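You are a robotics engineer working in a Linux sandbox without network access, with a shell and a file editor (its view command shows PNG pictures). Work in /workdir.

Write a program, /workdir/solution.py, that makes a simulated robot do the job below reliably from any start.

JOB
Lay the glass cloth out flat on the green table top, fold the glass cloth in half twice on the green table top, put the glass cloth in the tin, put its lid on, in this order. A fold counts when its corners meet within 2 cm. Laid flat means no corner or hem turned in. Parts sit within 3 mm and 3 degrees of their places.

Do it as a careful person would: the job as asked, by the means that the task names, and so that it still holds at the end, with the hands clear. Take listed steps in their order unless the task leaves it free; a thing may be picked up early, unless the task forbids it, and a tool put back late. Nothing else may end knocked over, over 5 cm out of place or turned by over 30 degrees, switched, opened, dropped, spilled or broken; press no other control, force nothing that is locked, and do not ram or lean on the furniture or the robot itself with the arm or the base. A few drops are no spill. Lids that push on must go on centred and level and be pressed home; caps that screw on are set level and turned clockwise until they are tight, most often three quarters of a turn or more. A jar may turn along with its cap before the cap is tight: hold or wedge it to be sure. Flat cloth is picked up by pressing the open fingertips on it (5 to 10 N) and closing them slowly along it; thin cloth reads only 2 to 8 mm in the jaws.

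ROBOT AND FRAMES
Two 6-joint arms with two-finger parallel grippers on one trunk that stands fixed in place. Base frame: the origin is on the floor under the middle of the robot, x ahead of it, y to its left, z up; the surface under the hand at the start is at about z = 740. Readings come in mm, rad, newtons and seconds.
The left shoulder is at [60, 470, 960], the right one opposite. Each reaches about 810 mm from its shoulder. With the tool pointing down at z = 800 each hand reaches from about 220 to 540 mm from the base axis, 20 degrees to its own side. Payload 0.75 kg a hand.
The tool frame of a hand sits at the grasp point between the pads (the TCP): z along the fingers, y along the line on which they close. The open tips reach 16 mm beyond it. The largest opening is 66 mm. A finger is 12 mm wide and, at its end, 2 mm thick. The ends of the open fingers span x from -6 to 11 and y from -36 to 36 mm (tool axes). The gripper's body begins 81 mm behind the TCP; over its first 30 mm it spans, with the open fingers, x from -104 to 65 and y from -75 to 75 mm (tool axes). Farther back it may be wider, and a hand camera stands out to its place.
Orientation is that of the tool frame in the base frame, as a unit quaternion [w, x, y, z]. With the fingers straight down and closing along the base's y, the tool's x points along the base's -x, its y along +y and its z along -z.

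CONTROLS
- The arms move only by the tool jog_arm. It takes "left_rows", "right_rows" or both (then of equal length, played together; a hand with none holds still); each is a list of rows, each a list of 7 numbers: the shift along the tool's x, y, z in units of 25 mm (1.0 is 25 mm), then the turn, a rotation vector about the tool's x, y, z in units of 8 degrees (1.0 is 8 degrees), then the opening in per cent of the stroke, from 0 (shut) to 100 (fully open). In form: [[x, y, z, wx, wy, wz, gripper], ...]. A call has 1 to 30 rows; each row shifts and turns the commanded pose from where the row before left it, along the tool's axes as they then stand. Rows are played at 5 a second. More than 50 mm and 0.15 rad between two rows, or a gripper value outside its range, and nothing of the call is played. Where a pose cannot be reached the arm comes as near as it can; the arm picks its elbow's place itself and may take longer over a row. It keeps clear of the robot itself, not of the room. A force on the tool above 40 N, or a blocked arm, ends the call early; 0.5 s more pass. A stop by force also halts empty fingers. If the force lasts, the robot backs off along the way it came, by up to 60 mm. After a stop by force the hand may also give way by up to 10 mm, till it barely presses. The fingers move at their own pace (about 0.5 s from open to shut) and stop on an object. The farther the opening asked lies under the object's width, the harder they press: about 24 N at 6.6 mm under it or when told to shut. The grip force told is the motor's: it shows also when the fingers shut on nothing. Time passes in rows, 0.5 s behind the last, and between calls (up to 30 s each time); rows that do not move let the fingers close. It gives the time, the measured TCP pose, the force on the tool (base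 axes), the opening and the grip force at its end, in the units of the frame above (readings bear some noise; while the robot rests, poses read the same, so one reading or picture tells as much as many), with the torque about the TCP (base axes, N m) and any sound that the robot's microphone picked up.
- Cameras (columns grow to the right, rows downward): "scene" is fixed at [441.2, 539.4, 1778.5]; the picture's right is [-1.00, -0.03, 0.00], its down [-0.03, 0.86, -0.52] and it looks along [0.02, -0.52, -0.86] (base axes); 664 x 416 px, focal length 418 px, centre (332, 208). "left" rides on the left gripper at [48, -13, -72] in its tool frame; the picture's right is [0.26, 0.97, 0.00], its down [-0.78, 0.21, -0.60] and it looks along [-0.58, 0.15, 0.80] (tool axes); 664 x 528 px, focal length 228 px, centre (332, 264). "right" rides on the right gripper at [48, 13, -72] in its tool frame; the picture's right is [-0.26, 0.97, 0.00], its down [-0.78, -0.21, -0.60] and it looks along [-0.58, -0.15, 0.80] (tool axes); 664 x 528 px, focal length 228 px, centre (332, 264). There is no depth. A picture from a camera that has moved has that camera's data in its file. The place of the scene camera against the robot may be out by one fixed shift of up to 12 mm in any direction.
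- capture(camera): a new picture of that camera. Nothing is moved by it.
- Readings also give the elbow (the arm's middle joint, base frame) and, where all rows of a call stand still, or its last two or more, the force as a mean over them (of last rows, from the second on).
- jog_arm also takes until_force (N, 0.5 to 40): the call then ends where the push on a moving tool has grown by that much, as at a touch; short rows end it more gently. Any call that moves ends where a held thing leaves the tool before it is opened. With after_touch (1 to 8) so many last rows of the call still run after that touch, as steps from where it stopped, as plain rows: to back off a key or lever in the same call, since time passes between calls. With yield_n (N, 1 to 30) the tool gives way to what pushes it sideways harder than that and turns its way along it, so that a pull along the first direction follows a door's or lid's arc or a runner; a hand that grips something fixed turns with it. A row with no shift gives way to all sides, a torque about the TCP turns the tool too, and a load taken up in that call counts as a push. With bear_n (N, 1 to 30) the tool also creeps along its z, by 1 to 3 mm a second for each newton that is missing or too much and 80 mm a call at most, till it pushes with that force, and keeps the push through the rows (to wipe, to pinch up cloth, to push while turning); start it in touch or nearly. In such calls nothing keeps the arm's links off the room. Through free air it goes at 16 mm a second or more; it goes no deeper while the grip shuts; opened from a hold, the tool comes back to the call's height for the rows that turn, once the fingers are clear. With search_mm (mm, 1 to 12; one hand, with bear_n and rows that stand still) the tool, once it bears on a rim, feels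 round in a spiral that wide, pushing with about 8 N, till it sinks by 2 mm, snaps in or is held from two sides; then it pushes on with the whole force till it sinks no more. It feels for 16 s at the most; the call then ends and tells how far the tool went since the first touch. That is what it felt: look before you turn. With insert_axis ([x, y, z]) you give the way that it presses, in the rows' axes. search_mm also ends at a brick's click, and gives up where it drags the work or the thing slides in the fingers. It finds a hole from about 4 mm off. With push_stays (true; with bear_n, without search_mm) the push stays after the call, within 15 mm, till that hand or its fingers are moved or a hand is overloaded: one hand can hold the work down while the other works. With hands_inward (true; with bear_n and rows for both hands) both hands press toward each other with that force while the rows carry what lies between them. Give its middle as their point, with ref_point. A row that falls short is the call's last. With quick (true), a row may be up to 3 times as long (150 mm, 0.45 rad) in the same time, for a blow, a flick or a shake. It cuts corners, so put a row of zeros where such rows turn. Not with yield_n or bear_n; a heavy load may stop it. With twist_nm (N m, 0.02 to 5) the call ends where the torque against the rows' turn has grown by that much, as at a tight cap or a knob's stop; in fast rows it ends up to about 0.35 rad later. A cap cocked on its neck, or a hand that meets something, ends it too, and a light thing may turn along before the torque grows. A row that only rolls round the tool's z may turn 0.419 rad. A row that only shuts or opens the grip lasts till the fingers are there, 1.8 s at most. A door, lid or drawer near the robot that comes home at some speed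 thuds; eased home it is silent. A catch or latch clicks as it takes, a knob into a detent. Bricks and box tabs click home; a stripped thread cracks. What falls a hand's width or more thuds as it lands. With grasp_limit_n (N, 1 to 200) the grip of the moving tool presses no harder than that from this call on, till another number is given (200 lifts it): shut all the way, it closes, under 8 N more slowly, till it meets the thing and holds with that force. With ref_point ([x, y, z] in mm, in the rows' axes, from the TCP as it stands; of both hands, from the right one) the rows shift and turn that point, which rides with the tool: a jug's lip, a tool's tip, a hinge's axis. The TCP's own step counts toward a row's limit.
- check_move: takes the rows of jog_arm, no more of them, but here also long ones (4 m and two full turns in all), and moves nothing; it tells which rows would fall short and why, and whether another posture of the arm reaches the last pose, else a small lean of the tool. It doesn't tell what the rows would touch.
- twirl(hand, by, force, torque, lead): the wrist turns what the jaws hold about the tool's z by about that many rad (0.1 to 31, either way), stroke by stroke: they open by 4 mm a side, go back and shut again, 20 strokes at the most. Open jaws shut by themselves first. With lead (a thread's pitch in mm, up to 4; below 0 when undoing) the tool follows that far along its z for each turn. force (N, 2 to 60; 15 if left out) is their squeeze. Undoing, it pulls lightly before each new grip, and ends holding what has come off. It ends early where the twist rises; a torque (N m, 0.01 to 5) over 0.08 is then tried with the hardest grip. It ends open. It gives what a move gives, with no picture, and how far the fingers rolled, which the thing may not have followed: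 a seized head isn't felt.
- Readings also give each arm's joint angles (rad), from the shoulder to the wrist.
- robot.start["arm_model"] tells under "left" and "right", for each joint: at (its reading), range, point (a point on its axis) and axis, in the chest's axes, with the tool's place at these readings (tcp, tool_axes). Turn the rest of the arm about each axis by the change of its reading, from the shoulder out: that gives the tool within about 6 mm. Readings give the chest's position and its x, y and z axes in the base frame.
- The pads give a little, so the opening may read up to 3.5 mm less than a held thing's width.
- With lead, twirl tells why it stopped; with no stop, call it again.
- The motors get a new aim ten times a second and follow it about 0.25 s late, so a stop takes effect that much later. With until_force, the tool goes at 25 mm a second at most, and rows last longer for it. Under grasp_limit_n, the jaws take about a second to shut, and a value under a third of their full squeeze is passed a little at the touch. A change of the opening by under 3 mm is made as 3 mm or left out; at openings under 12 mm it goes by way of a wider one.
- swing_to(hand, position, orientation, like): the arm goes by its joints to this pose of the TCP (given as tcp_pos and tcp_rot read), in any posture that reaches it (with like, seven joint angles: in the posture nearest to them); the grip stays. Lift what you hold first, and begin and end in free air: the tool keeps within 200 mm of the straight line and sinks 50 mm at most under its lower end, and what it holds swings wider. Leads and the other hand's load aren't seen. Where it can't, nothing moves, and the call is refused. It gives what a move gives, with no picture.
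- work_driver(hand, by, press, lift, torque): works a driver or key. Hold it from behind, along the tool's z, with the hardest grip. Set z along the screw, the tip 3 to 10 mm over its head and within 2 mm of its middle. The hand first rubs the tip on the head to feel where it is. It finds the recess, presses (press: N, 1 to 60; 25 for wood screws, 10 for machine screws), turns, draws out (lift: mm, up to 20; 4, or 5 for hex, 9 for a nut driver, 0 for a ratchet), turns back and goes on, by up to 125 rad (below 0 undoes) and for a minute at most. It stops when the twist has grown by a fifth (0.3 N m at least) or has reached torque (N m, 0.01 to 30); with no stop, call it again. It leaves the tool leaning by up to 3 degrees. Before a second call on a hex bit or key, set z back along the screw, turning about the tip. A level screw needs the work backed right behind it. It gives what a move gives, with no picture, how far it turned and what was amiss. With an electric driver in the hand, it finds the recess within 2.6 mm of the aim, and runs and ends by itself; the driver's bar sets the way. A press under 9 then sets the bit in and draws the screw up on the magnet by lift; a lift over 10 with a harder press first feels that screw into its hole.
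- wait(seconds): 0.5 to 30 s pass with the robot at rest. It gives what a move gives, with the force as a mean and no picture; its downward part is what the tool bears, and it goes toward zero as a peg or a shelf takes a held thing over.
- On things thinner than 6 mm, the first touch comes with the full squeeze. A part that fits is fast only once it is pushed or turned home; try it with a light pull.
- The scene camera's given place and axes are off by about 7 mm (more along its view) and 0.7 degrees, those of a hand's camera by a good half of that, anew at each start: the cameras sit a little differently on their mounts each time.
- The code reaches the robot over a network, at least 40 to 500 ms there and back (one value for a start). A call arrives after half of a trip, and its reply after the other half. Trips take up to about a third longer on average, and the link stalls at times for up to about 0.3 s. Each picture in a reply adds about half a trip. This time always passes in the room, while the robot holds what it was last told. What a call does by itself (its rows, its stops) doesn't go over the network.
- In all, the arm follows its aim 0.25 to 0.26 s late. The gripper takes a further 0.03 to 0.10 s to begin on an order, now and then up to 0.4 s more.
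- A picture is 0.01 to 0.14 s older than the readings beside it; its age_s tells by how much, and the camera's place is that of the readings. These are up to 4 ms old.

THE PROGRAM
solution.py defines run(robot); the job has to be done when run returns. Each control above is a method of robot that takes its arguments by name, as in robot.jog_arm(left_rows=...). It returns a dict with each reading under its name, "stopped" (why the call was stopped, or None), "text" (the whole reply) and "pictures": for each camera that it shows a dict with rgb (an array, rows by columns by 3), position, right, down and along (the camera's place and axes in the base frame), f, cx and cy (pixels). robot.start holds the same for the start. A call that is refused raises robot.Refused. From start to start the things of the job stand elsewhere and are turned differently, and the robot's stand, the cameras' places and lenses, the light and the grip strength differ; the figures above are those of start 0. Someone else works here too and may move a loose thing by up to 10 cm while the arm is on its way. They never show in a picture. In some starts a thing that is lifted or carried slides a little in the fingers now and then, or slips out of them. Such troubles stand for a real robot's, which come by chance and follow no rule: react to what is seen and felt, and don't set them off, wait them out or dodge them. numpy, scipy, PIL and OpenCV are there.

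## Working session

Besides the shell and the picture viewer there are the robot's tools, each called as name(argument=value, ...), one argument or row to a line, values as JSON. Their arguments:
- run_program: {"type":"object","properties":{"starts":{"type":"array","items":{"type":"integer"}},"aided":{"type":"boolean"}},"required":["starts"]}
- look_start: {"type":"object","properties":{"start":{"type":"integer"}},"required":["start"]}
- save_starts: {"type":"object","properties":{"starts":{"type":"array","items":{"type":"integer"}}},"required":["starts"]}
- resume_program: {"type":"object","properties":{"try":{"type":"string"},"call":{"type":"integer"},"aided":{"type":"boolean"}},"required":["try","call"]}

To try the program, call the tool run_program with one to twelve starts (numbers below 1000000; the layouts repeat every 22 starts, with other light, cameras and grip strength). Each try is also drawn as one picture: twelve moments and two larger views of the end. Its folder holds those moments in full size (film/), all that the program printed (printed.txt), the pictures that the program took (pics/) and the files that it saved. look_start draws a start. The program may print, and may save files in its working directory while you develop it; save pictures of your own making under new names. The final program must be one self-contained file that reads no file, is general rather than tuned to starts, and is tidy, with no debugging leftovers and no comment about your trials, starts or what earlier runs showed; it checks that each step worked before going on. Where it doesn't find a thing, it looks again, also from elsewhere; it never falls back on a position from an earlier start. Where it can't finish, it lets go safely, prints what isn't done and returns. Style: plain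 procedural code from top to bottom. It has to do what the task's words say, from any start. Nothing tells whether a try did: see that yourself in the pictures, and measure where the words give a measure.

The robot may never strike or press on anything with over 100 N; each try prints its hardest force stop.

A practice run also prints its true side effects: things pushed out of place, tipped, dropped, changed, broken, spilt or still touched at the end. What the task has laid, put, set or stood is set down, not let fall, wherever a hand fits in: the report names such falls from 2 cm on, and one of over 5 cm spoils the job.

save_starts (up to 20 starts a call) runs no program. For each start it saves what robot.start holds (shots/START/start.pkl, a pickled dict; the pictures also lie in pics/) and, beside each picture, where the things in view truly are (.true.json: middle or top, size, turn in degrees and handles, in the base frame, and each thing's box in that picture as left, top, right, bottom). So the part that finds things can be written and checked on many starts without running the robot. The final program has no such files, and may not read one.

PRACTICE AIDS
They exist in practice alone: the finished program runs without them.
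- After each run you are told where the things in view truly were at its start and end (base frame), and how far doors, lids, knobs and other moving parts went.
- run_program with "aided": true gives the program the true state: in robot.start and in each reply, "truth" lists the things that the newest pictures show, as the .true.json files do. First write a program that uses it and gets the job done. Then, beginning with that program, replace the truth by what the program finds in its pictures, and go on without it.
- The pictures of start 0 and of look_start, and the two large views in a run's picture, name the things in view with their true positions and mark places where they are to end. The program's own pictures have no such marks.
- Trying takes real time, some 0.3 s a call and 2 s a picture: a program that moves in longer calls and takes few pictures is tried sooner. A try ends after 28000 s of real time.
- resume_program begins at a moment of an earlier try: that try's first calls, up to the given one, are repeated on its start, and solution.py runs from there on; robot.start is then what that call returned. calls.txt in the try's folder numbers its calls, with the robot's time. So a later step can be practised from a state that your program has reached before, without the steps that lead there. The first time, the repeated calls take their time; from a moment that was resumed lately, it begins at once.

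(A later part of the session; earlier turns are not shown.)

```bash
cd /workdir; cat dev/parts/p1* dev/parts/p2*
```

```text
"""Lay the glass cloth flat, fold it twice, put it in the tin and put the lid on.

Lengths are in mm and angles in degrees; places are in the base frame. The pose
of a hand is the point between its fingertips together with the tool's axes.
"""
import cv2
import numpy as np
from scipy.ndimage import gaussian_filter1d, map_coordinates
from scipy.optimize import least_squares
from scipy.spatial.transform import Rotation

HANDS = ("left", "right")
SIDE = {"left": 1.0, "right": -1.0}
OTHER = {"left": "right", "right": "left"}
UP = np.array([0.0, 0.0, 1.0])

# The arms and their grippers.
UPPER_ARM, FOREARM, WRIST_TO_TCP = 305.9, 300.0, 200.0
STROKE = 66.0
TIP = np.array([4.0, 0.0, 16.0])
GRIPPER_HULL = np.array([[x, s * y, z] for s in (1, -1) for x, y, z in (
    (56, 27, -64), (68, 27, -80), (20, 75, -81), (-20, 75, -81),
    (-104, 25, -81), (-132, 25, -105), (18, 45, -40), (-18, 45, -40))], float)
FINGER_HULL = np.array([[4, y, z] for y in (-16, 16) for z in (16, -24)], float)
GRIPPER_BALLS = np.array([
    (0, 0, -5, 20), (0, 22, -50, 20), (0, -22, -50, 20), (58, 0, -76, 32), (-50, 0, -118, 20),
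    (-102, 0, -116, 33), (0, 0, -130, 38), (0, 0, -165, 40), (0, 0, -200, 45),
    *((0, y, -95, 22) for y in (-60, -30, 0, 30, 60))], float)
BALL_RADII = np.r_[GRIPPER_BALLS[:, 3], np.full(5, 48.0)]
STAND_FRONT, STAND_TOP = 184.0, 865.0

# The things of the job.
TABLE = 740.0
CLOTH, STRIPE = 346.0, 8.0
TIN_HALF, TIN_RIM = 112.7, 790.0
LID_HALF, LID_PLATE, KNOB_TOP, KNOB_WIDTH = 114.0, 751.0, 774.0, 24.0

state = {}


class Unfinished(Exception):
    """A step of the job cannot be done."""


# ---------------------------------------------------------------- geometry

def unit(v):
    return np.asarray(v, float) / (np.linalg.norm(v, axis=-1, keepdims=True) + 1e-9)


def dot(a, b):
    return (a * b).sum(axis=-1)


def distance(a, b):
    return np.linalg.norm(np.subtract(a, b), axis=-1)


def at(xy, z):
    return np.array([xy[0], xy[1], z], float)


def direction(angle):
    return np.array([np.cos(np.radians(angle)), np.sin(np.radians(angle))])


def bearing(v):
    return np.degrees(np.arctan2(v[1], v[0]))


def wrapped(angle, period=360.0):
    return (angle + period / 2) % period - period / 2


def about_z(angle):
    return Rotation.from_euler("z", angle, degrees=True).as_matrix()


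def tool_axes(heading, tilt=0.0, roll=0.0):
    """Fingers down, leaning by tilt toward heading and closing across it; roll leans them sideways."""
    angles = np.stack(np.broadcast_arrays(heading, roll, np.negative(tilt)), axis=-1)
    return Rotation.from_euler("ZXY", angles, degrees=True).as_matrix() @ np.diag([-1.0, 1.0, -1.0])


def heading_of(axes):
    return bearing(axes[:, 1]) - 90


def angle_between(axes, other):
    return np.degrees(np.arccos(np.clip(((axes * other).sum(axis=(-1, -2)) - 1) / 2, -1, 1)))


# ---------------------------------------------------------------- arm model

def azimuth(hand, place):
    return bearing(np.asarray(place)[:2] - state["shoulder"][hand][:2])


def joint_lines(hand, tcp, axes):
    """Axis and a point on it for each of the six joints, from the shoulder out."""
    shoulder, fingers = state["shoulder"][hand], axes[..., 2]
    wrist = tcp - WRIST_TO_TCP * fingers
    arm = wrist - shoulder
    out, span = unit(arm * [1, 1, 0]), np.linalg.norm(arm, axis=-1)
    cosine = (span ** 2 + UPPER_ARM ** 2 - FOREARM ** 2) / (2 * span * UPPER_ARM)
    rise = (np.arctan2(arm[..., 2], dot(arm, out)) + np.arccos(np.minimum(cosine, 1.0)))[..., None]
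    elbow = shoulder + UPPER_ARM * (np.cos(rise) * out + np.sin(rise) * UP)
    forearm, across = unit(wrist - elbow), np.cross(UP, out)
    return [(UP, shoulder), (across, shoulder), (across, elbow), (forearm, wrist),
            (unit(np.cross(forearm, fingers)), wrist), (fingers, wrist)]


def wrist_roll(hand, tip, axes):
    bend = joint_lines(hand, tip - axes @ TIP, axes)[4][0]
    return np.degrees(np.arctan2(dot(bend, axes[..., 0]), dot(bend, axes[..., 1])))


def within_reach(hand, tip, axes, margin=0.0):
    lines = joint_lines(hand, tip - axes @ TIP, axes)
    (_, shoulder), (across, _), (_, elbow), (forearm, wrist), (bend, _), (fingers, _) = lines
    return ((distance(wrist, shoulder) < 586 - margin) & (elbow[..., 2] > shoulder[2] + 60)
            & (dot(forearm, fingers) > -0.5) & (dot(forearm, fingers) < 0.975)
            & (dot(bend, across) > 0.25) & (np.abs(wrist_roll(hand, tip, axes)) < 150))


def misalignment(lines, offsets):
    """Rigid motion of the tool that results from offsets of the joint readings."""
    turn, shift = np.eye(3), np.zeros(3)
    for (axis, point), offset in list(zip(lines, offsets))[::-1]:
        step = cv2.Rodrigues(np.radians(offset) * axis)[0]
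        turn, shift = step @ turn, step @ (shift - point) + point
    return turn, shift


def read_pose(hand):
    w, x, y, z = state["readings"][hand + "_tcp_rot"]
    return (np.array(state["readings"][hand + "_tcp_pos"], float),
            Rotation.from_quat([x, y, z, w]).as_matrix())


def corrected(hand, tcp, axes):
    turn, shift = misalignment(joint_lines(hand, tcp, axes), state["offsets"][hand])
    return turn @ (tcp + axes @ TIP) + shift, turn @ axes


def pose_of(hand):
    """Where the fingertips truly are."""
    return corrected(hand, *read_pose(hand))


def aim_of(hand):
    """Where the fingertips were last sent."""
    return corrected(hand, *state["aim"][hand])


def as_read(hand, tip, axes):
    """The readings at which the fingertips truly have this pose."""
    tcp, read = tip - axes @ TIP, axes
    for _ in range(4):
        turn, shift = misalignment(joint_lines(hand, tcp, read), state["offsets"][hand])
        tcp, read = turn.T @ (tip - axes @ TIP - shift), turn.T @ axes
    return tcp, read


def turn_between(hand, start, end):
    """The turn from one pose to another (in tool axes) that does not pass the wrist's stop."""
    turn = Rotation.from_matrix(start[1].T @ end[1]).as_rotvec()
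    (base, roll), (last_base, last_roll) = (
        (azimuth(hand, tip), wrapped(heading_of(axes) - azimuth(hand, tip)))
        for tip, axes in (start[:2], end[:2]))
    if abs(wrapped(last_base - base) + last_roll - roll) > 180:
        turn -= 2 * np.pi * unit(turn)
    return turn


def on_gripper(tip, axes, points):
    """Where points given in the tool's frame are."""
    return tip + (points - TIP) @ np.swapaxes(axes, -1, -2)


def clear_of_things(tip, axes):
    """Whether the gripper stays off the table, the stand and the tin's walls."""
    body, fingers = on_gripper(tip, axes, GRIPPER_HULL), on_gripper(tip, axes, FINGER_HULL)
    blocked = (body[..., 2] < TABLE + 20) | (body[..., 0] < STAND_FRONT) & (body[..., 2] < STAND_TOP)
    blocked = blocked.any(axis=-1)
    for points, inside in ((body, 0), (fingers, TIN_HALF - 12)) if "tin" in state else ():
        off_centre = square_distance(points[..., :2], state["tin"])
        blocked |= ((off_centre > inside) & (off_centre < TIN_HALF + 12)
                    & (points[..., 2] < TIN_RIM + 10)).any(axis=-1)
    return ~blocked


def square_distance(points, place):
    """Half the side of the square about place (x, y, yaw) on which each point lies."""
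    return np.abs((points - place[:2]) @ about_z(place[2])[:2, :2]).max(axis=-1)


def least_tilt(hand, tip, heading, low=0, high=45, margin=0.0):
    """The most upright tilt with which the hand gets there, or None."""
    for tilt in range(low, high + 1, 3):
        axes = tool_axes(heading, tilt)
        if within_reach(hand, tip, axes, margin):
            return tilt if clear_of_things(tip, axes) else None
    return None


def arm_balls(hand, tip, axes):
    """The centres of balls with BALL_RADII that cover the gripper and the forearm."""
    (_, elbow), (_, wrist) = joint_lines(hand, tip - axes @ TIP, axes)[2:4]
    return np.concatenate([on_gripper(tip, axes, GRIPPER_BALLS[:, :3]),
                           np.linspace(wrist, elbow, 6, axis=-2)[..., 1:, :]], axis=-2)


def gap_between(one, other):
    """The free space between two arms given as balls; one may be a stack of them."""
    return (distance(one[..., None, :], other) - BALL_RADII[:, None] - BALL_RADII).min(axis=(-1, -2))


def postures(hand, tip, candidates, costs, margin=0.0):
    """Those of the candidate axes with which a hand can be at tip and their costs, cheapest first."""
    usable = within_reach(hand, tip, candidates, margin) & clear_of_things(tip, candidates)
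    order = np.flatnonzero(usable & np.isfinite(costs))
    order = order[np.argsort(costs[order])][:500]
    return candidates[order], costs[order]


def keep_apart(tips, ways):
    """The cheapest postures in which the hands don't touch, as (axes by hand, cost), or None."""
    if not all(len(costs) for _, costs in ways.values()):
        return None
    if len(ways) == 1:
        (hand, (candidates, costs)), = ways.items()
        return {hand: candidates[0]}, costs[0]
    (left, left_costs), (right, right_costs) = ways["left"], ways["right"]
    left_balls = arm_balls("left", tips["left"], left)
    best, least = None, np.inf
    for axes, cost, balls in zip(right, right_costs, arm_balls("right", tips["right"], right)):
        count = np.searchsorted(left_costs, least - cost)
        if count == 0:
            break
        gaps = gap_between(left_balls[:count], balls)
        totals = np.where(gaps > 20, cost + left_costs[:count] + 1.5 * np.maximum(40 - gaps, 0), np.inf)
        if totals.min() < least:
            best, least = {"left": left[np.argmin(totals)], "right": axes}, totals.min()
    return best and (best, least)


# ---------------------------------------------------------------- moving

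def grip_width(hand):
    return state["readings"][hand + "_grip_width"]


def follow(paths, speed=240.0, rest=0, **options):
    """Take hands through their waypoints (tip, axes, opening); None keeps a value.

    The hands' paths have equally many waypoints and are played together.
    Returns False if the motion was stopped early.
    """
    rows = {hand: [] for hand in paths}
    for waypoints in zip(*paths.values()):
        legs, count = {}, 1
        for hand, (tip, axes, opening) in zip(paths, waypoints):
            last_tip, last_axes = aim_of(hand)
            goal = as_read(hand, last_tip if tip is None else np.asarray(tip, float),
                           last_axes if axes is None else axes)
            start = state["aim"][hand]
            shift = goal[0] - start[0]
            turn = turn_between(hand, start, goal)
            count = max(count, int(np.linalg.norm(shift) / (speed / 5)) + 1,
                        int(np.degrees(np.linalg.norm(turn)) / 8.4) + 1)
            legs[hand] = (start[1], shift, turn)
            state["aim"][hand] = goal
            if opening is not None:
                state["opening"][hand] = min(100.0, 100.0 * opening / STROKE)
        for hand, (axes, shift, turn) in legs.items():
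            for _ in range(count):
                row = [*(axes.T @ shift / count / 25), *(np.degrees(turn) / count / 8)]
                rows[hand].append([float(v) for v in row + [state["opening"][hand]]])
                axes = axes @ cv2.Rodrigues(turn / count)[0]
    for hand in rows:
        rows[hand] += [[0.0] * 6 + [float(state["opening"][hand])]] * rest
    arrived = True
    for first in range(0, len(next(iter(rows.values()))), 30):
        batch = {hand + "_rows": rows[hand][first:first + 30] for hand in rows}
        reply = state["readings"] = state["robot"].jog_arm(**batch, **options)
        arrived = not reply["stopped"] and "out of reach" not in reply["text"]
        if not arrived:
            break
    if not arrived or any(distance(read_pose(hand)[0], state["aim"][hand][0]) > 45 for hand in paths):
        note("LOST", reply["stopped"], [(h, read_pose(h)[0], state["aim"][h][0]) for h in paths], [l for l in reply["text"].split("\n") if not l.startswith(("left_", "right_", "chest", "time", "truth"))][:3])  #D
        lose_aim(paths)
        arrived = False
    trace(paths)  #D
    return arrived


def lose_aim(hands):
    """After a motion that ended early, all that is known of the hands' aims is where they are."""
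    for hand in hands:
        state["aim"][hand] = read_pose(hand)
        state["adrift"].add(hand)


def regain_aim(hand):
    """Send a hand in free air to its aim outright, so that later steps start from a known pose."""
    tcp, axes = state["aim"][hand]
    try:
        state["readings"] = state["robot"].swing_to(
            hand=hand, position=tcp.tolist(), like=list(state["readings"][hand + "_joint angles"]),
            orientation=np.roll(Rotation.from_matrix(axes).as_quat(), 1).tolist())
        state["adrift"].discard(hand)
    except state["robot"].Refused as refusal:
        note("REFUSED", refusal)  #D
        pass


def move(goals, speed=240.0, rest=0, **options):
    return follow({hand: [goal] for hand, goal in goals.items()}, speed, rest, **options)


def set_grip(hands, opening):
    """Open or shut the fingers; if a stop halts them on the way, they are told again."""
    return any(move({hand: (None, None, opening) for hand in hands}, rest=2) for _ in range(3))


def home_in(goals, tolerance=1.5, tries=3):
    """Bring resting fingertips onto their goals, which friction and weight hold them off.

    A goal without a height leaves the height as it is.
    """
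    for _ in range(tries):
        steps = {}
        for hand, goal in goals.items():
            miss = np.zeros(3)
            miss[:len(goal)] = goal - pose_of(hand)[0][:len(goal)]
            if np.linalg.norm(miss) > tolerance:
                steps[hand] = (aim_of(hand)[0] + miss, None, None)
        if not steps or not move(steps, speed=100):
            break


def parking(hand):
    """A pose back over the stand, out of the scene camera's view of the table."""
    return np.array([150.0, SIDE[hand] * 200, 930.0]), tool_axes(-SIDE[hand] * 70), STROKE


def drawn_in(hand, tip, axes):
    """The tip, or if the arm can't stretch so far, a point that much nearer the shoulder."""
    inward = at(unit(state["shoulder"][hand][:2] - tip[:2]), 0)
    return next((tip + step * inward for step in range(0, 90, 10)
                 if within_reach(hand, tip + step * inward, axes)), tip)


def route(hand, start, goal, height):
    """Waypoints from one pose to another by way of that height."""
    far = distance(goal[0][:2], start[0][:2]) > 60
    rise, over = (drawn_in(hand, at(tip, max(tip[2], height)), axes) if far else tip
                  for tip, axes in (start[:2], goal[:2]))
    return [(rise, start[1], None), (over, *goal[1:]), goal]


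def crowding(stages, height):
    """How badly the arms get in each other's way if they go to these goals in turn."""
    poses, total = {hand: aim_of(hand) for hand in HANDS}, 0.0
    for goals in stages:
        paths = {hand: route(hand, poses[hand], goals[hand], height) for hand in goals}
        for leg in range(3):
            ends = dict(poses, **{hand: paths[hand][leg][:2] for hand in goals})
            for share in np.linspace(0.125, 1, 8):
                balls = []
                for hand in HANDS:
                    (tip, axes), end = poses[hand], ends[hand][0]
                    turn = cv2.Rodrigues(share * turn_between(hand, poses[hand], ends[hand]))[0]
                    balls.append(arm_balls(hand, tip + share * (end - tip), axes @ turn))
                total += max(14 - gap_between(*balls), 0)
            poses = ends
    return total


def travel(goals, height=880.0):
    """Go to poses (tip, axes, opening), one hand after the other if they would meet."""
    choices = [[goals]]
    for hand in goals:
        other = OTHER[hand]
        in_turn = [{hand: goals[hand]}] + ([{other: goals[other]}] if other in goals else [])
        choices += [in_turn, [{other: parking(other)}] + in_turn]
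    if crowding(choices[0], height) > 0:
        choices.sort(key=lambda stages: crowding(stages, height) + 3 * len(stages))
        note("crowded", [(len(s), crowding(s, height)) for s in choices])  #D
    for stage in choices[0]:
        if not any(follow({hand: route(hand, aim_of(hand), goal, height + extra)
                           for hand, goal in stage.items()}) for extra in (0, 30)):
            return False
        for hand in state["adrift"] & set(stage):
            regain_aim(hand)
    return True


def park(hands):
    return travel({hand: parking(hand) for hand in hands}, height=920.0)

# ---------------------------------------------------------------- pictures

def colour_classes(shot):
    """Sort the pixels into green table, blue tinware and white or red cloth."""
    smooth = cv2.GaussianBlur(shot["rgb"].astype(np.float32), (0, 0), 0.7)
    log = np.log(smooth + 6)
    green = log[..., 1] - (log[..., 0] + log[..., 2]) / 2
    blue = log[..., 2] - log[..., 0]
    table = (green > 0.14) & (smooth[..., 1] > 70)
    if shot["camera"] not in state["table colour"] or table.mean() > 0.2:
        state["table colour"][shot["camera"]] = [
            np.median(channel[table]) for channel in (green, blue, smooth[..., 1])]
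    green0, blue0, light = state["table colour"][shot["camera"]]
    shot["smooth"], shot["light"] = smooth, light
    shot["green"] = (green > green0 - 0.11) & (smooth[..., 1] > 0.2 * light)
    shot["blue"] = ~shot["green"] & (blue > blue0 + 0.14) & (smooth[..., 2] > 0.12 * light)
    shot["white"] = ~shot["green"] & (blue < blue0 + 0.06) & (smooth.max(axis=2) > 0.55 * light)
    red = log[..., 0] - log[..., 1]
    shot["red"] = np.clip(red - np.median(red[shot["white"]]) if shot["white"].any() else red, 0, 0.5)


def prepare(camera, picture):
    shot = {"camera": camera, "rgb": picture["rgb"], "f": picture["f"],
            "centre": np.array([picture["cx"], picture["cy"]], float),
            "position": np.array(picture["position"], float),
            "axes": np.array([picture[k] for k in ("right", "down", "along")], float).T}
    colour_classes(shot)
    if camera in HANDS:
        shot["tcp"], shot["tool"] = read_pose(camera)
        shot["lines"] = joint_lines(camera, shot["tcp"], shot["tool"])
        if grip_width(camera) > 60:
            measure_mount(shot)
    return shot


def snap(camera):
    reply = state["robot"].capture(camera=camera)
    record(camera, reply)  #D
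    return prepare(camera, reply["pictures"][camera])


def camera_pose(shot):
    """The calibrated place and axes of the camera that took the picture."""
    camera = shot["camera"]
    offsets = state["offsets"][camera]
    if camera == "scene":
        turn = cv2.Rodrigues(np.radians(offsets[3:]))[0]
        return shot["position"] + offsets[:3], turn @ shot["axes"]
    turn, shift = misalignment(shot["lines"], offsets)
    position = shot["position"] + shot["tool"] @ state["mount"][camera]
    return turn @ position + shift, turn @ shot["axes"]


def project(shot, points, camera=None):
    position, axes = camera or camera_pose(shot)
    seen = (points - position) @ axes
    return seen[..., :2] / np.maximum(seen[..., 2:], 1.0) * shot["f"] + shot["centre"]


def on_plane(shot, pixels, z):
    """Where the rays through these pixels meet the level plane at height z."""
    position, axes = camera_pose(shot)
    flat = (np.atleast_2d(pixels) - shot["centre"]) / shot["f"]
    rays = np.c_[flat, np.ones(len(flat))] @ axes.T
    return position[:2] + rays[:, :2] * (z - position[2]) / np.minimum(rays[:, 2:], -0.05)


def measure_mount(shot):
    """Learn how the camera sits on its hand from the open fingertips in the picture."""
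    hand = shot["camera"]
    half = grip_width(hand) / 2 + 0.5
    tips = shot["tcp"] + np.array([[8.6, half, 16.7], [8.6, -half, 16.7]]) @ shot["tool"].T

    def seen_with(mount):
        return project(shot, tips, (shot["position"] + shot["tool"] @ mount, shot["axes"]))

    nominal, found = seen_with(np.zeros(3)), []
    for pixel, opposite in zip(nominal, nominal[::-1]):
        left, top = (pixel - 32).astype(int)
        window = shot["smooth"][top:top + 65, left:left + 65].max(axis=2)
        dark, bright = np.percentile(window, [6, 65])
        if dark > 0.6 * bright:
            return
        rows, cols = np.nonzero(largest_blob(window < (dark + bright) / 2))
        end = np.argmax(0.6 * np.sign(opposite[0] - pixel[0]) * cols - rows)
        if min(cols[end], rows[end], 64 - cols[end]) < 3:
            return
        found.append([left + cols[end] + 0.5, top + rows[end] + 0.5])
    fit = least_squares(lambda mount: (seen_with(mount) - found).ravel(), np.zeros(3))
    if np.abs(fit.fun).max() < 2 and np.linalg.norm(fit.x) < 14:
        state["mounts seen"][hand].append(fit.x)
        state["mount"][hand] = np.median(state["mounts seen"][hand], axis=0)


def largest_blob(mask):
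    count, labels, stats, _ = cv2.connectedComponentsWithStats(mask.astype(np.uint8))
    return labels == 1 + np.argmax(stats[1:, 4]) if count > 1 else mask


def outlines(mask):
    found, _ = cv2.findContours(mask.astype(np.uint8), cv2.RETR_EXTERNAL, cv2.CHAIN_APPROX_NONE)
    return sorted((c[:, 0] for c in found), key=cv2.contourArea, reverse=True)


def viewpoint(hand, target, standoff, heading=None, low=0):
    """A pose from which the hand's camera sees the target clear of the fingers."""
    headings = [azimuth(hand, target)] if heading is None else [heading, azimuth(hand, target)]
    for heading in headings:
        for tilt in range(low, 66, 3):
            axes = tool_axes(heading, tilt)
            lens = target - standoff * axes @ unit([-0.085, 0.0, 1.0])
            tip = lens + axes @ (TIP - [48.0, 0.0, -72.0])
            if within_reach(hand, tip, axes):
                return tip, axes, STROKE
    raise Unfinished("a place is too far off to look at")


# ---------------------------------------------------------------- tin and lid

def solid(kind, place, lift=0.0):
    """Corners of the tin or of the lid's plate, standing at place (x, y, yaw)."""
    if kind == "tin":
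        quarter, levels = [(TIN_HALF - 4.5, TIN_HALF), (TIN_HALF, TIN_HALF - 4.5)], (TABLE, TIN_RIM)
    else:
        quarter, levels = [(LID_HALF, LID_HALF)], (LID_PLATE - 2, LID_PLATE + 0.5)
    corners = np.array([[sx * x, sy * y, z + lift] for x, y in quarter
                        for sx in (1, -1) for sy in (1, -1) for z in levels])
    return corners @ about_z(place[2]).T + at(place, 0)


def hull_distance(corners, pixels):
    """Signed distance of each pixel from the convex outline of the corners."""
    hull = corners[cv2.convexHull(corners.astype(np.float32), returnPoints=False)[:, 0]]
    sides = np.roll(hull, -1, axis=0) - hull
    normals = np.c_[sides[:, 1], -sides[:, 0]] / np.linalg.norm(sides, axis=1)[:, None]
    return (pixels @ normals.T - (normals * hull).sum(axis=1)).max(axis=1)


def blue_edge(shot, outline):
    """The parts of a blue blob's outline that border on the table, to a fraction of a pixel."""
    along = np.roll(outline, -4, axis=0) - np.roll(outline, 4, axis=0)
    normals = np.c_[-along[:, 1], along[:, 0]] / (np.linalg.norm(along, axis=1)[:, None] + 1e-9)
    probes = outline[:, None] + np.arange(-3, 4.1, 0.5)[:, None] * normals[:, None]
    rows, cols = probes[..., 1], probes[..., 0]
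    blueness = shot["smooth"][..., 2] - shot["smooth"][..., 1]
    profile = map_coordinates(blueness, [rows, cols], order=1, mode="nearest")
    inner, outer = profile[:, :2].mean(axis=1), profile[:, -2:].mean(axis=1)
    on_table = map_coordinates(shot["green"].astype(np.uint8), [rows[:, -1], cols[:, -1]], order=0)
    share = np.clip((profile - outer[:, None]) / (inner - outer + 1e-6)[:, None], 0, 1)
    edge = outline + (share.sum(axis=1) * 0.5 - 3.25)[:, None] * normals + 0.5
    return edge[(on_table > 0) & (inner - outer > 15)]


def blue_blobs(shot):
    """The outlines of all blue things in the picture, and their edges against the table."""
    blobs = [c for c in outlines(shot["blue"]) if cv2.contourArea(c) > 150]
    return blobs, np.vstack([np.zeros((0, 2))] + [blue_edge(shot, c) for c in blobs])


def shows_knob(shot, place):
    """Whether there is something dark where the knob of a lid at this place would be."""
    def brightness(radius, heights):
        probes = np.array([at(place[:2] + radius * direction(angle), z)
                           for angle in range(0, 360, 30) for z in heights])
        return map_coordinates(shot["smooth"][..., 2], project(shot, probes).T[::-1] - 0.5, order=1)

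    note("knob", shot["camera"], place, np.percentile(brightness(6, (756, 764, 772)), 30) / np.median(brightness(45, [751])))  #D
    return np.percentile(brightness(6, (756, 764, 772)), 30) < 0.8 * np.median(brightness(45, [751]))


def find(shot, kind, near=None, lift=0.0):
    """Fit the tin or the lid, raised by lift, to the picture. Returns (place, edge pixels) or None."""
    top = lift + (TIN_RIM if kind == "tin" else LID_PLATE)
    blobs, edges = blue_blobs(shot)
    best = None
    for blob in blobs[:4]:
        spread = on_plane(shot, blob, top).astype(np.float32)
        middle, size, yaw = cv2.minAreaRect(spread)
        starts = [np.array([*middle, yaw])] if 120 < max(size) < 400 else []
        if near is not None and np.median(square_distance(spread, near)) < 170:
            starts.append(np.array(near, float))
        for place in starts:
            for reach in (190, 165):
                edge = edges[square_distance(on_plane(shot, edges, top), place) < reach]
                if len(edge) < 60:
                    break
                edge = edge[::len(edge) // 150 + 1]
                fit = least_squares(lambda p: hull_distance(project(shot, solid(kind, p, lift)), edge),
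                                    place, loss="soft_l1", f_scale=0.5)
                place = fit.x
            else:
                scale = np.linalg.norm(camera_pose(shot)[0] - at(place, top)) / shot["f"]
                misfit = np.percentile(np.abs(fit.fun), 70) * scale
                local = (on_plane(shot, edge, top) - place[:2]) @ about_z(place[2])[:2, :2]
                sure = 0.1 < np.mean(np.abs(local[:, 0]) > np.abs(local[:, 1])) < 0.9
                if near is None:
                    likely = shows_knob(shot, place) == (kind == "lid")
                else:
                    likely = np.linalg.norm(place[:2] - near[:2]) < 150
                if sure and likely and misfit < 18 and (best is None or misfit < best[0]):
                    best = (misfit, place, edge[np.abs(fit.fun) * scale < 3 * misfit + 3])
    note("find", shot["camera"], kind, best and best[:2], best and len(best[2]))  #D
    return best and best[1:]


def calibrate():
    """Fit the scene camera's pose and the joints' offsets to all sightings of tin and lid.

    A sighting is a thing at rest with its edges in pictures from several cameras.
    """
    sightings, cameras = state["sightings"], ("scene",) + HANDS
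    spread = np.array([7, 7, 8, 0.45, 0.45, 0.45] + [1.5, 0.6, 0.6, 3.5, 2.5, 4.0] * 2)
    working = {}
    for hand in HANDS:
        tcp = at(state["shoulder"][hand][:2] + 500 * direction(-SIDE[hand] * 40), TABLE + 20)
        working[hand] = tcp, joint_lines(hand, tcp, tool_axes(0))

    def misfits(values):
        state["offsets"].update(zip(cameras, values[:18].reshape(3, 6)))
        terms = [0.3 * values[:18] / spread]
        for hand, (tcp, lines) in working.items():
            turn, shift = misalignment(lines, state["offsets"][hand])
            terms.append(0.3 * (turn @ tcp + shift - tcp) / 4.0)
        for sighting, place in zip(sightings, values[18:].reshape(-1, 3)):
            sighting["place"] = place
            for shot, edge in sighting["views"]:
                error = hull_distance(project(shot, solid(sighting["kind"], place)), edge)
                terms.append(error / (1 + error ** 2) ** 0.25 * np.sqrt(25 / len(edge)))
        return np.concatenate(terms)

    first = np.concatenate([state["offsets"][c] for c in cameras] + [s["place"] for s in sightings])
    fit = least_squares(misfits, first, max_nfev=25)
    misfits(fit.x)
    note("calibrated", state["offsets"], state["mount"], [s["place"] for s in sightings], fit.cost)  #D


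def find_table(shot):
    """The green top's extent: least and greatest x and y."""
    green = cv2.morphologyEx(shot["green"].astype(np.uint8), cv2.MORPH_OPEN, np.ones((5, 5)))
    rim = on_plane(shot, outlines(green)[0] + 0.5, TABLE)
    return np.percentile(rim, [3, 97], axis=0)
```

```bash
cd /workdir; cat dev/parts/p3* dev/parts/p4* dev/parts/p6* dev/parts/p9*
```

```text
# ---------------------------------------------------------------- seeing the cloth

def table_view(shots, centre, half, cell, z=TABLE + 2):
    """A plan of the table about centre, each cell from the picture that sees it best.

    It holds the cloth's outline in steps of 1 mm, counter-clockwise, for each point
    of it whether bare table is seen beside it, and how red the cloth is in each cell.
    """
    steps = np.arange(-half, half + cell / 2, cell)
    grid = np.dstack(np.meshgrid(centre[0] + steps, centre[1] + steps, [z]))
    best, share, red = np.zeros((3,) + grid.shape[:2])
    picture = np.zeros(grid.shape, np.uint8)  #D
    for shot in shots:
        pixels = (project(shot, grid) - 0.5).astype(np.float32)
        tinware = cv2.morphologyEx(shot["blue"].astype(np.uint8), cv2.MORPH_OPEN, np.ones((7, 7)))
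        masks = shot["white"], shot["green"] | (tinware > 0)
        known = cv2.morphologyEx((masks[0] | masks[1]).astype(np.uint8), cv2.MORPH_OPEN, np.ones((3, 3)))
        white, green = (cv2.remap((mask * known).astype(np.float32), pixels, None, cv2.INTER_LINEAR)
                        for mask in masks)
        ray = camera_pose(shot)[0] - grid
        merit = (white + green > 0.8) * ray[..., 2] ** 2 / np.linalg.norm(ray, axis=2) ** 3
        picture[(merit > best) | (best == 0)] = cv2.remap(shot["rgb"], pixels, None, cv2.INTER_LINEAR)[(merit > best) | (best == 0)]  #D
        share = np.where(merit > best, white / (white + green + 1e-6), share)
        red = np.where(merit > best, cv2.remap(shot["red"], pixels, None, cv2.INTER_LINEAR), red)
        best = np.maximum(best, merit)
    on_top = np.all((grid[..., :2] > state["top"][0] + 4) & (grid[..., :2] < state["top"][1] + 3), axis=2)
    view = {"origin": grid[0, 0, :2], "cell": cell, "known": (best > 0) & on_top, "outline": None}
    view["rgb"] = picture  #D
    cloth = (view["known"] & (share > 0.5)).astype(np.uint8)
    bare = (view["known"] & (share <= 0.5)).astype(np.uint8)
    view["cloth"], view["red"] = cloth.astype(float), cloth * red
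    size = 2 * int(1 + 4 / cell) + 1
    cloth = cv2.morphologyEx(cloth, cv2.MORPH_CLOSE, np.ones((size, size))) & (1 - bare)
    blobs = outlines(cloth)
    if not blobs or cv2.contourArea(blobs[0]) * cell ** 2 < 400:
        return view
    ring = blobs[0][::-1]
    seen = cv2.dilate(bare, np.ones((size + 4, size + 4)))[ring[:, 1], ring[:, 0]]
    ring = gaussian_filter1d(view["origin"] + cell * ring, 0.8, axis=0, mode="wrap")
    arc = np.r_[0, np.cumsum(np.linalg.norm(np.diff(ring, axis=0), axis=1))]
    even = np.arange(0.0, arc[-1])
    view["outline"] = np.c_[np.interp(even, arc, ring[:, 0]), np.interp(even, arc, ring[:, 1])]
    view["seen"] = np.interp(even, arc, seen) > 0.5
    moments = cv2.moments(view["outline"].astype(np.float32))
    view["area"] = moments["m00"]
    view["centre"] = np.array([moments["m10"], moments["m01"]]) / moments["m00"]
    return view


def opening_angles(outline, span):
    """The inner angle at each point of an outline, between the points span mm either side."""
    ahead = np.roll(outline, -span, axis=0) - outline
    behind = np.roll(outline, span, axis=0) - outline
    angles = (bearing(behind.T) - bearing(ahead.T)) % 360
    return angles, bearing(ahead.T) + angles / 2


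def corners_of(view, widest=150):
    """The pointed places of the cloth's outline."""
    outline = view["outline"]
    if outline is None:
        return []
    fine, _ = opening_angles(outline, 14)
    middle, inward = opening_angles(outline, 30)
    coarse, _ = opening_angles(outline, 60)
    pointed = (fine + middle) / 2
    corners = []
    for index in np.argsort(pointed):
        if pointed[index] > widest:
            break
        around = np.arange(index - 22, index + 23) % len(outline)
        if pointed[index] <= pointed[around].min() and view["seen"][around[10:-10]].mean() > 0.8:
            corners.append({"place": outline[index], "inward": inward[index], "index": index,
                            "angles": np.array([fine[index], middle[index], coarse[index]])})
    return corners


def redness(view, starts, inward):
    """How red the cloth is, on average, along a line from each of the starts toward that bearing."""
    points = starts[:, None] + np.arange(6.0, 56.0)[:, None] * direction(inward)
    cells = ((points - view["origin"]) / view["cell"]).T[::-1]
    red, cloth = (map_coordinates(view[key], cells, order=1).sum(axis=0) for key in ("red", "cloth"))
    return red / np.maximum(cloth, 20)


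def rectangle(view, angle):
    """The corners of a rectangle of cloth whose far side lies toward about that bearing.

    They are the near left, near right, far right and far left one, each where two sides
    would meet. A corner tells how far the cloth falls short of it and how bent the side after it is.
    """
    outline = view["outline"]
    angle += wrapped(cv2.minAreaRect(outline.astype(np.float32))[2] - angle, 90)
    ends = [np.argmax(outline @ direction(angle + turn)) for turn in (135, 225, 315, 45)]
    lines, bends = [], []
    for first, last in zip(ends, np.roll(ends, -1)):
        side = np.roll(outline, -first, axis=0)[:(last - first) % len(outline)]
        if len(side) < 60:
            return None
        side = side[len(side) // 7:-(len(side) // 7)]
        normal = np.linalg.svd(side - side.mean(axis=0), full_matrices=False)[2][1]
        lines.append(np.r_[normal, side.mean(axis=0) @ normal])
        bends.append(np.abs(side @ normal - lines[-1][2]).max())
    meeting = np.stack([np.roll(lines, 1, axis=0), lines], axis=1)
    if np.abs(np.linalg.det(meeting[..., :2])).min() < 0.7:
        return None
    places = np.linalg.solve(meeting[..., :2], meeting[..., 2:])[..., 0]
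    ahead = np.roll(places, -1, axis=0) - places
    inward = unit(ahead) - np.roll(unit(ahead), 1, axis=0)
    return [{"place": place, "inward": bearing(way), "side": np.linalg.norm(side), "bend": bend,
             "missing": -cv2.pointPolygonTest(outline.astype(np.float32), place.tolist(), True)}
            for place, way, side, bend in zip(places, inward, ahead, bends)]

# ---------------------------------------------------------------- the lid

def locate(kind):
    """The rough place of the tin or lid: from the scene camera, else from the hands."""
    found = find(snap("scene"), kind)
    if not found:
        park(HANDS)
        found = find(snap("scene"), kind)
    for hand in HANDS:
        for y in (350, 150, -50):
            if not found:
                park([OTHER[hand]])
                travel({hand: viewpoint(hand, np.array([450.0, SIDE[hand] * y, TABLE]), 480)})
                found = find(snap(hand), kind)
    if not found:
        raise Unfinished("the %s is nowhere to be seen" % kind)
    return found[0]


def sight(kind, place, cameras):
    """Measure a thing with several cameras at once and calibrate them against it.

    Returns its place, or None if the first camera does not see it.
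    """
    views = []
    for camera in cameras:
        shot = snap(camera)
        found = find(shot, kind, place)
        if found:
            views.append((shot, found[1]))
            place = found[0] if camera == cameras[0] else place
        elif camera == cameras[0]:
            return None
    state["sightings"].append({"kind": kind, "place": place, "views": views})
    calibrate()
    true_thing("tin" if kind == "tin" else "tin lid")  #D
    return state["sightings"][-1]["place"]


def measure_lid(hand, place):
    """Look at the lid from above with one hand and from the side with the other."""
    for _ in range(3):
        target = at(place, LID_PLATE)
        travel({hand: viewpoint(hand, target, 400),
                OTHER[hand]: viewpoint(OTHER[hand], target, 560, low=39)})
        seen = sight("lid", place, (hand, OTHER[hand], "scene"))
        if seen is not None:
            return seen
        place = locate("lid")
    raise Unfinished("the lid cannot be measured")


def measure_tin(place):
    for _ in range(3):
        travel({"right": viewpoint("right", at(place, TIN_RIM), 380)})
        seen = sight("tin", place, ("right",))
        if seen is not None and np.linalg.norm(seen[:2] - place[:2]) < 45:
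            state["tin"] = seen
            return
        place = locate("tin") if seen is None else seen
    raise Unfinished("the tin cannot be measured")


def holds_knob(hand):
    return abs(grip_width(hand) - KNOB_WIDTH) < 4.5


def take_knob(hand, place, lift=0.0):
    """Grip the lid, which lies lift over the table, by its knob. Returns where it lay."""
    for _ in range(5):
        heading, top = azimuth(hand, place), KNOB_TOP + lift
        tilt = least_tilt(hand, at(place, top), heading, margin=12)
        if tilt is None:
            raise Unfinished("the lid is out of reach")
        axes = tool_axes(heading, tilt)
        travel({hand: (at(place, top + 75), axes, STROKE)})
        found = find(snap(hand), "lid", place, lift)
        true_thing("tin lid")  #D
        if not found or np.linalg.norm(found[0][:2] - place[:2]) > 25:
            place = found[0] if found else locate("lid")
            continue
        place = found[0]
        tip = at(place, top - 9) + 8 * axes[:, 2]
        move({hand: (tip + 8 * UP, axes, STROKE)}, speed=150)
        home_in({hand: tip}, tolerance=2.0)
        set_grip([hand], 0)
        if holds_knob(hand):
            return place
        set_grip([hand], STROKE)
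        move({hand: (tip + 90 * UP, axes, STROKE)})
    raise Unfinished("the lid's knob cannot be gripped")


def lid_carried_to(hand, place, goals):
    """The hand's pose that puts the gripped lid on the first goal (x, y, yaw) within reach."""
    tip, axes = pose_of(hand)
    axes = aim_of(hand)[1]
    for goal in goals:
        turns = wrapped(goal[2] - place[2], 90) + np.array([0, -90, 90])
        wanted = azimuth(hand, goal) - bearing(-axes[:, 0])
        for turn in sorted(turns, key=lambda t: abs(wrapped(t - wanted))):
            end = at(goal, 0) + about_z(turn) @ (tip - at(place, 0)), about_z(turn) @ axes
            if within_reach(hand, *end) and within_reach(hand, end[0] + 30 * UP, end[1]):
                return end
    raise Unfinished("there is no place for the lid within reach")


def shift_lid(hand, place, goals):
    """Move the lid over the table to one of the goals, low enough not to fall."""
    for _ in range(4):
        place = take_knob(hand, place)
        tip, axes = lid_carried_to(hand, place, goals)
        follow({hand: [(aim_of(hand)[0] + 28 * UP, None, None), (tip + 24 * UP, axes, None)]}, speed=150)
        carried = holds_knob(hand)
        if carried:
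            move({hand: (tip - 7 * UP, axes, None)}, speed=60)
        set_grip([hand], STROKE)
        move({hand: (tip + 95 * UP, axes, STROKE)})
        found = find(snap(hand), "lid", at(tip, goals[0][2]))
        true_thing("tin lid")  #D
        place = found[0] if found else locate("lid")
        if np.linalg.norm(place[:2] - tip[:2]) < 25 and abs(wrapped(place[2] - goals[0][2], 90)) < 12:
            return place
    raise Unfinished("the lid cannot be moved")


def beside_tin():
    """The y at which the free part of the table begins."""
    return solid("tin", state["tin"])[:, 1].max()


def make_room():
    """Find the things, choose where the cloth is to lie and put the lid aside."""
    park(HANDS)
    lid, tin = locate("lid"), locate("tin")
    lid = measure_lid("left", lid)
    measure_tin(tin)
    state["top"] = find_table(snap("scene"))
    side = state["top"][1, 1] - LID_HALF - 6
    nearest = beside_tin() + CLOTH / 2 + 28
    state["middle"] = max(nearest, min(0.0, side - LID_HALF - CLOTH / 2 - 42))
    note("top", state["top"], "middle", state["middle"])  #D
    y = min(side, state["middle"] + CLOTH / 2 + LID_HALF + 130)
    if solid("lid", lid)[:, 1].min() < max(state["middle"], 50) + CLOTH / 2 + 60:
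        lid = shift_lid("left", lid, [np.array([x, y, 0.0]) for x in (590, 570, 550, 530, 490)])
    state["lid"] = lid


# ---------------------------------------------------------------- folding

FOLD_END = 320.0
TRAIL = [0.0]


def middle_spots(view, corners, kind):
    """The spots at which the hands take the cloth on the line that halves its length.

    That line runs beside a stripe, on the side toward the end whose hem is red.
    """
    near_left, near_right, far_right, far_left = (corner["place"] for corner in corners)
    left, right = (near_left + far_left) / 2, (near_right + far_right) / 2
    along = unit(far_left + far_right - near_left - near_right)
    across = bearing(along) + 90
    ends = [(near_right + 0.25 * (near_left - near_right), 1), (far_right + 0.25 * (far_left - far_right), -1)]
    near, far = (redness(view, end + way * np.arange(-2.0, 16.0)[:, None] * along, across).sum() for end, way in ends)
    note("ends", near, far)  #D
    stripe = along if near > far else -along
    return {"left": spot_at(left, across + 180, [across + 180], kind, care=5.0, stripe=stripe),
            "right": spot_at(right, across, [across], kind, care=5.0, stripe=stripe)}


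def holding(centre, turn, span, z):
    """Tips for both hands holding a line of cloth, turned from crosswise by turn, z over the table."""
    return {hand: at(centre + SIDE[hand] * span / 2 * direction(turn + 90), TABLE + z) for hand in HANDS}


def lay_double(end, turn):
    """Lift the pinched cloth until its halves hang together and drag it out toward the robot.

    It goes on a curve that ends with the crease at end, turned by turn. Returns whether it is still held.
    """
    left, right = (aim_of(hand)[0][:2] for hand in HANDS)
    middle, lie, span = (left + right) / 2, bearing(left - right) - 90, hands_apart()
    true_cloth("taken", True); note("grips", [grip_width(hand) for hand in HANDS], span); [snap(hand) for hand in HANDS]  #D
    trail = TRAIL[0]
    to_go, heights = np.array([(195 + trail, 205), (190 + trail, 185), (160 + trail, 150), (150, 140),
                               (105, 100), (53, 50), (21, 19), (6, 9), (0, 7)]).T
    length = to_go[0] + span / 2 * np.radians(abs(turn))
    start = end + length * direction(turn / 2)
    lifting = [holding(middle, lie, span, z) for z in (40, 120, 205)]
    lifting += [holding(middle + share * (start - middle), (1 - share) * lie, span, 205) for share in (0.33, 0.67, 1)]
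    laying = [holding(end + share * length * direction(turn * (1 - share / 2)), turn * (1 - share), span, z)
              for share, z in zip(to_go / to_go[0], heights)]
    note("lay double", laying[0], end, turn, span, trail)  #D
    held = carry(lifting, 120, upright=False)
    pairs("HANG"); note("grips", [grip_width(hand) for hand in HANDS]); [snap(hand) for hand in HANDS]  #D
    held = held and carry(laying[1:], 140, upright=False)
    pairs("LAID")  #D
    return held


def plan_folds():
    """For each fold: where its crease ends up and how far that is turned from crosswise.

    The strip lies askew, so that both hands get at its middle; the pad lies where the right hand gets at it.
    """
    edge = beside_tin()
    turn = 22.0 if state["middle"] > -20 else -22.0
    strip = max(edge + 175, 40.0) if turn > 0 else -40.0
    return (np.array([FOLD_END, strip]), turn), (np.array([FOLD_END, max(edge + 130, -50.0)]), 0.0)


def centre_of(lay):
    return lay[0] + (CLOTH / 4 - 5) * direction(lay[1])


def fold(spots, lay):
    """Lift the cloth by its middle line and lay it double. Returns about where it lies then, or None."""
    if not take(spots):
        return None
    if not lay_double(*lay):
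        return set_down()
    let_go(HANDS)
    return centre_of(lay)


def folded_corners(view, angle, length):
    """The corners of the cloth if it is half as wide as when flat and that long, else None.

    It is such a rectangle only if its layers lie on each other.
    """
    corners = rectangle(view, angle)
    note("folded?", corners and [np.array([c[k] for c in corners]) for k in ("side", "missing", "bend")])  #D
    if corners and all(abs(corner["side"] - side) < 22 and corner["missing"] < 24
                       for corner, side in zip(corners, (CLOTH / 2, length) * 2)):
        return corners
    return None

# ---------------------------------------------------------------- the job

STEPS = ("laying the cloth flat", "folding it twice", "putting it in the tin", "putting the lid on")
ROUNDS = 18


def begin(robot):
    start = robot.start
    state.clear()
    state.update({"robot": robot, "readings": start, "sightings": [], "table colour": {}, "adrift": set(),
                  "pinched at": {}, "failed": [], "hung": 0, "pulls": 0, "done": 0,
                  "offsets": {camera: np.zeros(6) for camera in ("scene",) + HANDS},
                  "mount": {hand: np.zeros(3) for hand in HANDS},
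                  "mounts seen": {hand: [] for hand in HANDS}})
    state["shoulder"] = {hand: np.add(start["chest position"], start["arm_model"][hand]["point"][1])
                         for hand in HANDS}
    state["aim"] = {hand: read_pose(hand) for hand in HANDS}
    state["opening"] = {hand: 100.0 for hand in HANDS}
    for hand in HANDS:
        prepare(hand, start["pictures"][hand])



def lay_fold_and_stow():
    """Look at the cloth and do what comes next for it, until it lies folded in the tin."""
    generator = np.random.default_rng(0)
    centre, folds, spreads = None, 0, 0
    first, second = plan_folds()
    for _ in range(ROUNDS):
        view = survey(centre)
        note("ROUND", folds, spreads, "area", view["area"] / CLOTH ** 2); draw("round", view); pairs("NOW"); dump_state("r%d" % _); out_of_time()  #D
        pad = folds == 2 and folded_corners(view, 0, CLOTH / 2)
        strip = folds > 0 and folded_corners(view, first[1] - np.sign(first[1]) * 90, CLOTH)
        flat = lies_flat(view, max(spreads - 3, 0)) and rectangle(view, 0)
        spots = (strip or flat) and middle_spots(view, strip or flat, "strip" if strip else "sheet")
        centre = None
        if pad:
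            state["done"], closed = 2, pad[1 if first[1] > 0 else 0]
            if not plan_pinch({"right": pad_spot(closed)}):
                slide(view["centre"], centre_of(second) - view["centre"])
            elif lay_in_tin(closed) and lies_in_tin():
                return
        elif spots and plan_pinch(spots):
            centre, folds, state["done"] = fold(spots, second if strip else first), 2 if strip else 1, 1
        elif strip:
            note("SLIDE", view["centre"], centre_of(first))  #D
            slide(view["centre"], centre_of(first) - view["centre"])
        else:
            centre = spread(view, lambda: generator.normal(0, 0.7 * spreads))
            folds, spreads, state["done"] = 0, spreads + 1, 0
    raise Unfinished("the cloth does not come to lie as it should")


def let_go_safely():
    """Lower what the hands still hold until it rests, and open them."""
    for hand in HANDS:
        if state["opening"][hand] == 0:
            rest = KNOB_TOP - 22 if holds_knob(hand) else TABLE + 10
            move({hand: (at(aim_of(hand)[0], rest), None, None)}, speed=100, until_force=20)
            set_grip([hand], STROKE)
            move({hand: (aim_of(hand)[0] + 80 * UP, None, None)})


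def run(robot):
    begin(robot)
    try:
        make_room()
        lay_fold_and_stow()
        state["done"] = 3
        put_lid_on()
    except (Unfinished, robot.Refused) as trouble:
        print("Not done: %s (%s)." % (", ".join(STEPS[state["done"]:]), trouble))
        note("UNFINISHED", trouble)  #D
        let_go_safely()
    park(HANDS)
    pairs("FINAL"); true_thing("tin"); true_thing("tin lid")  #D
```

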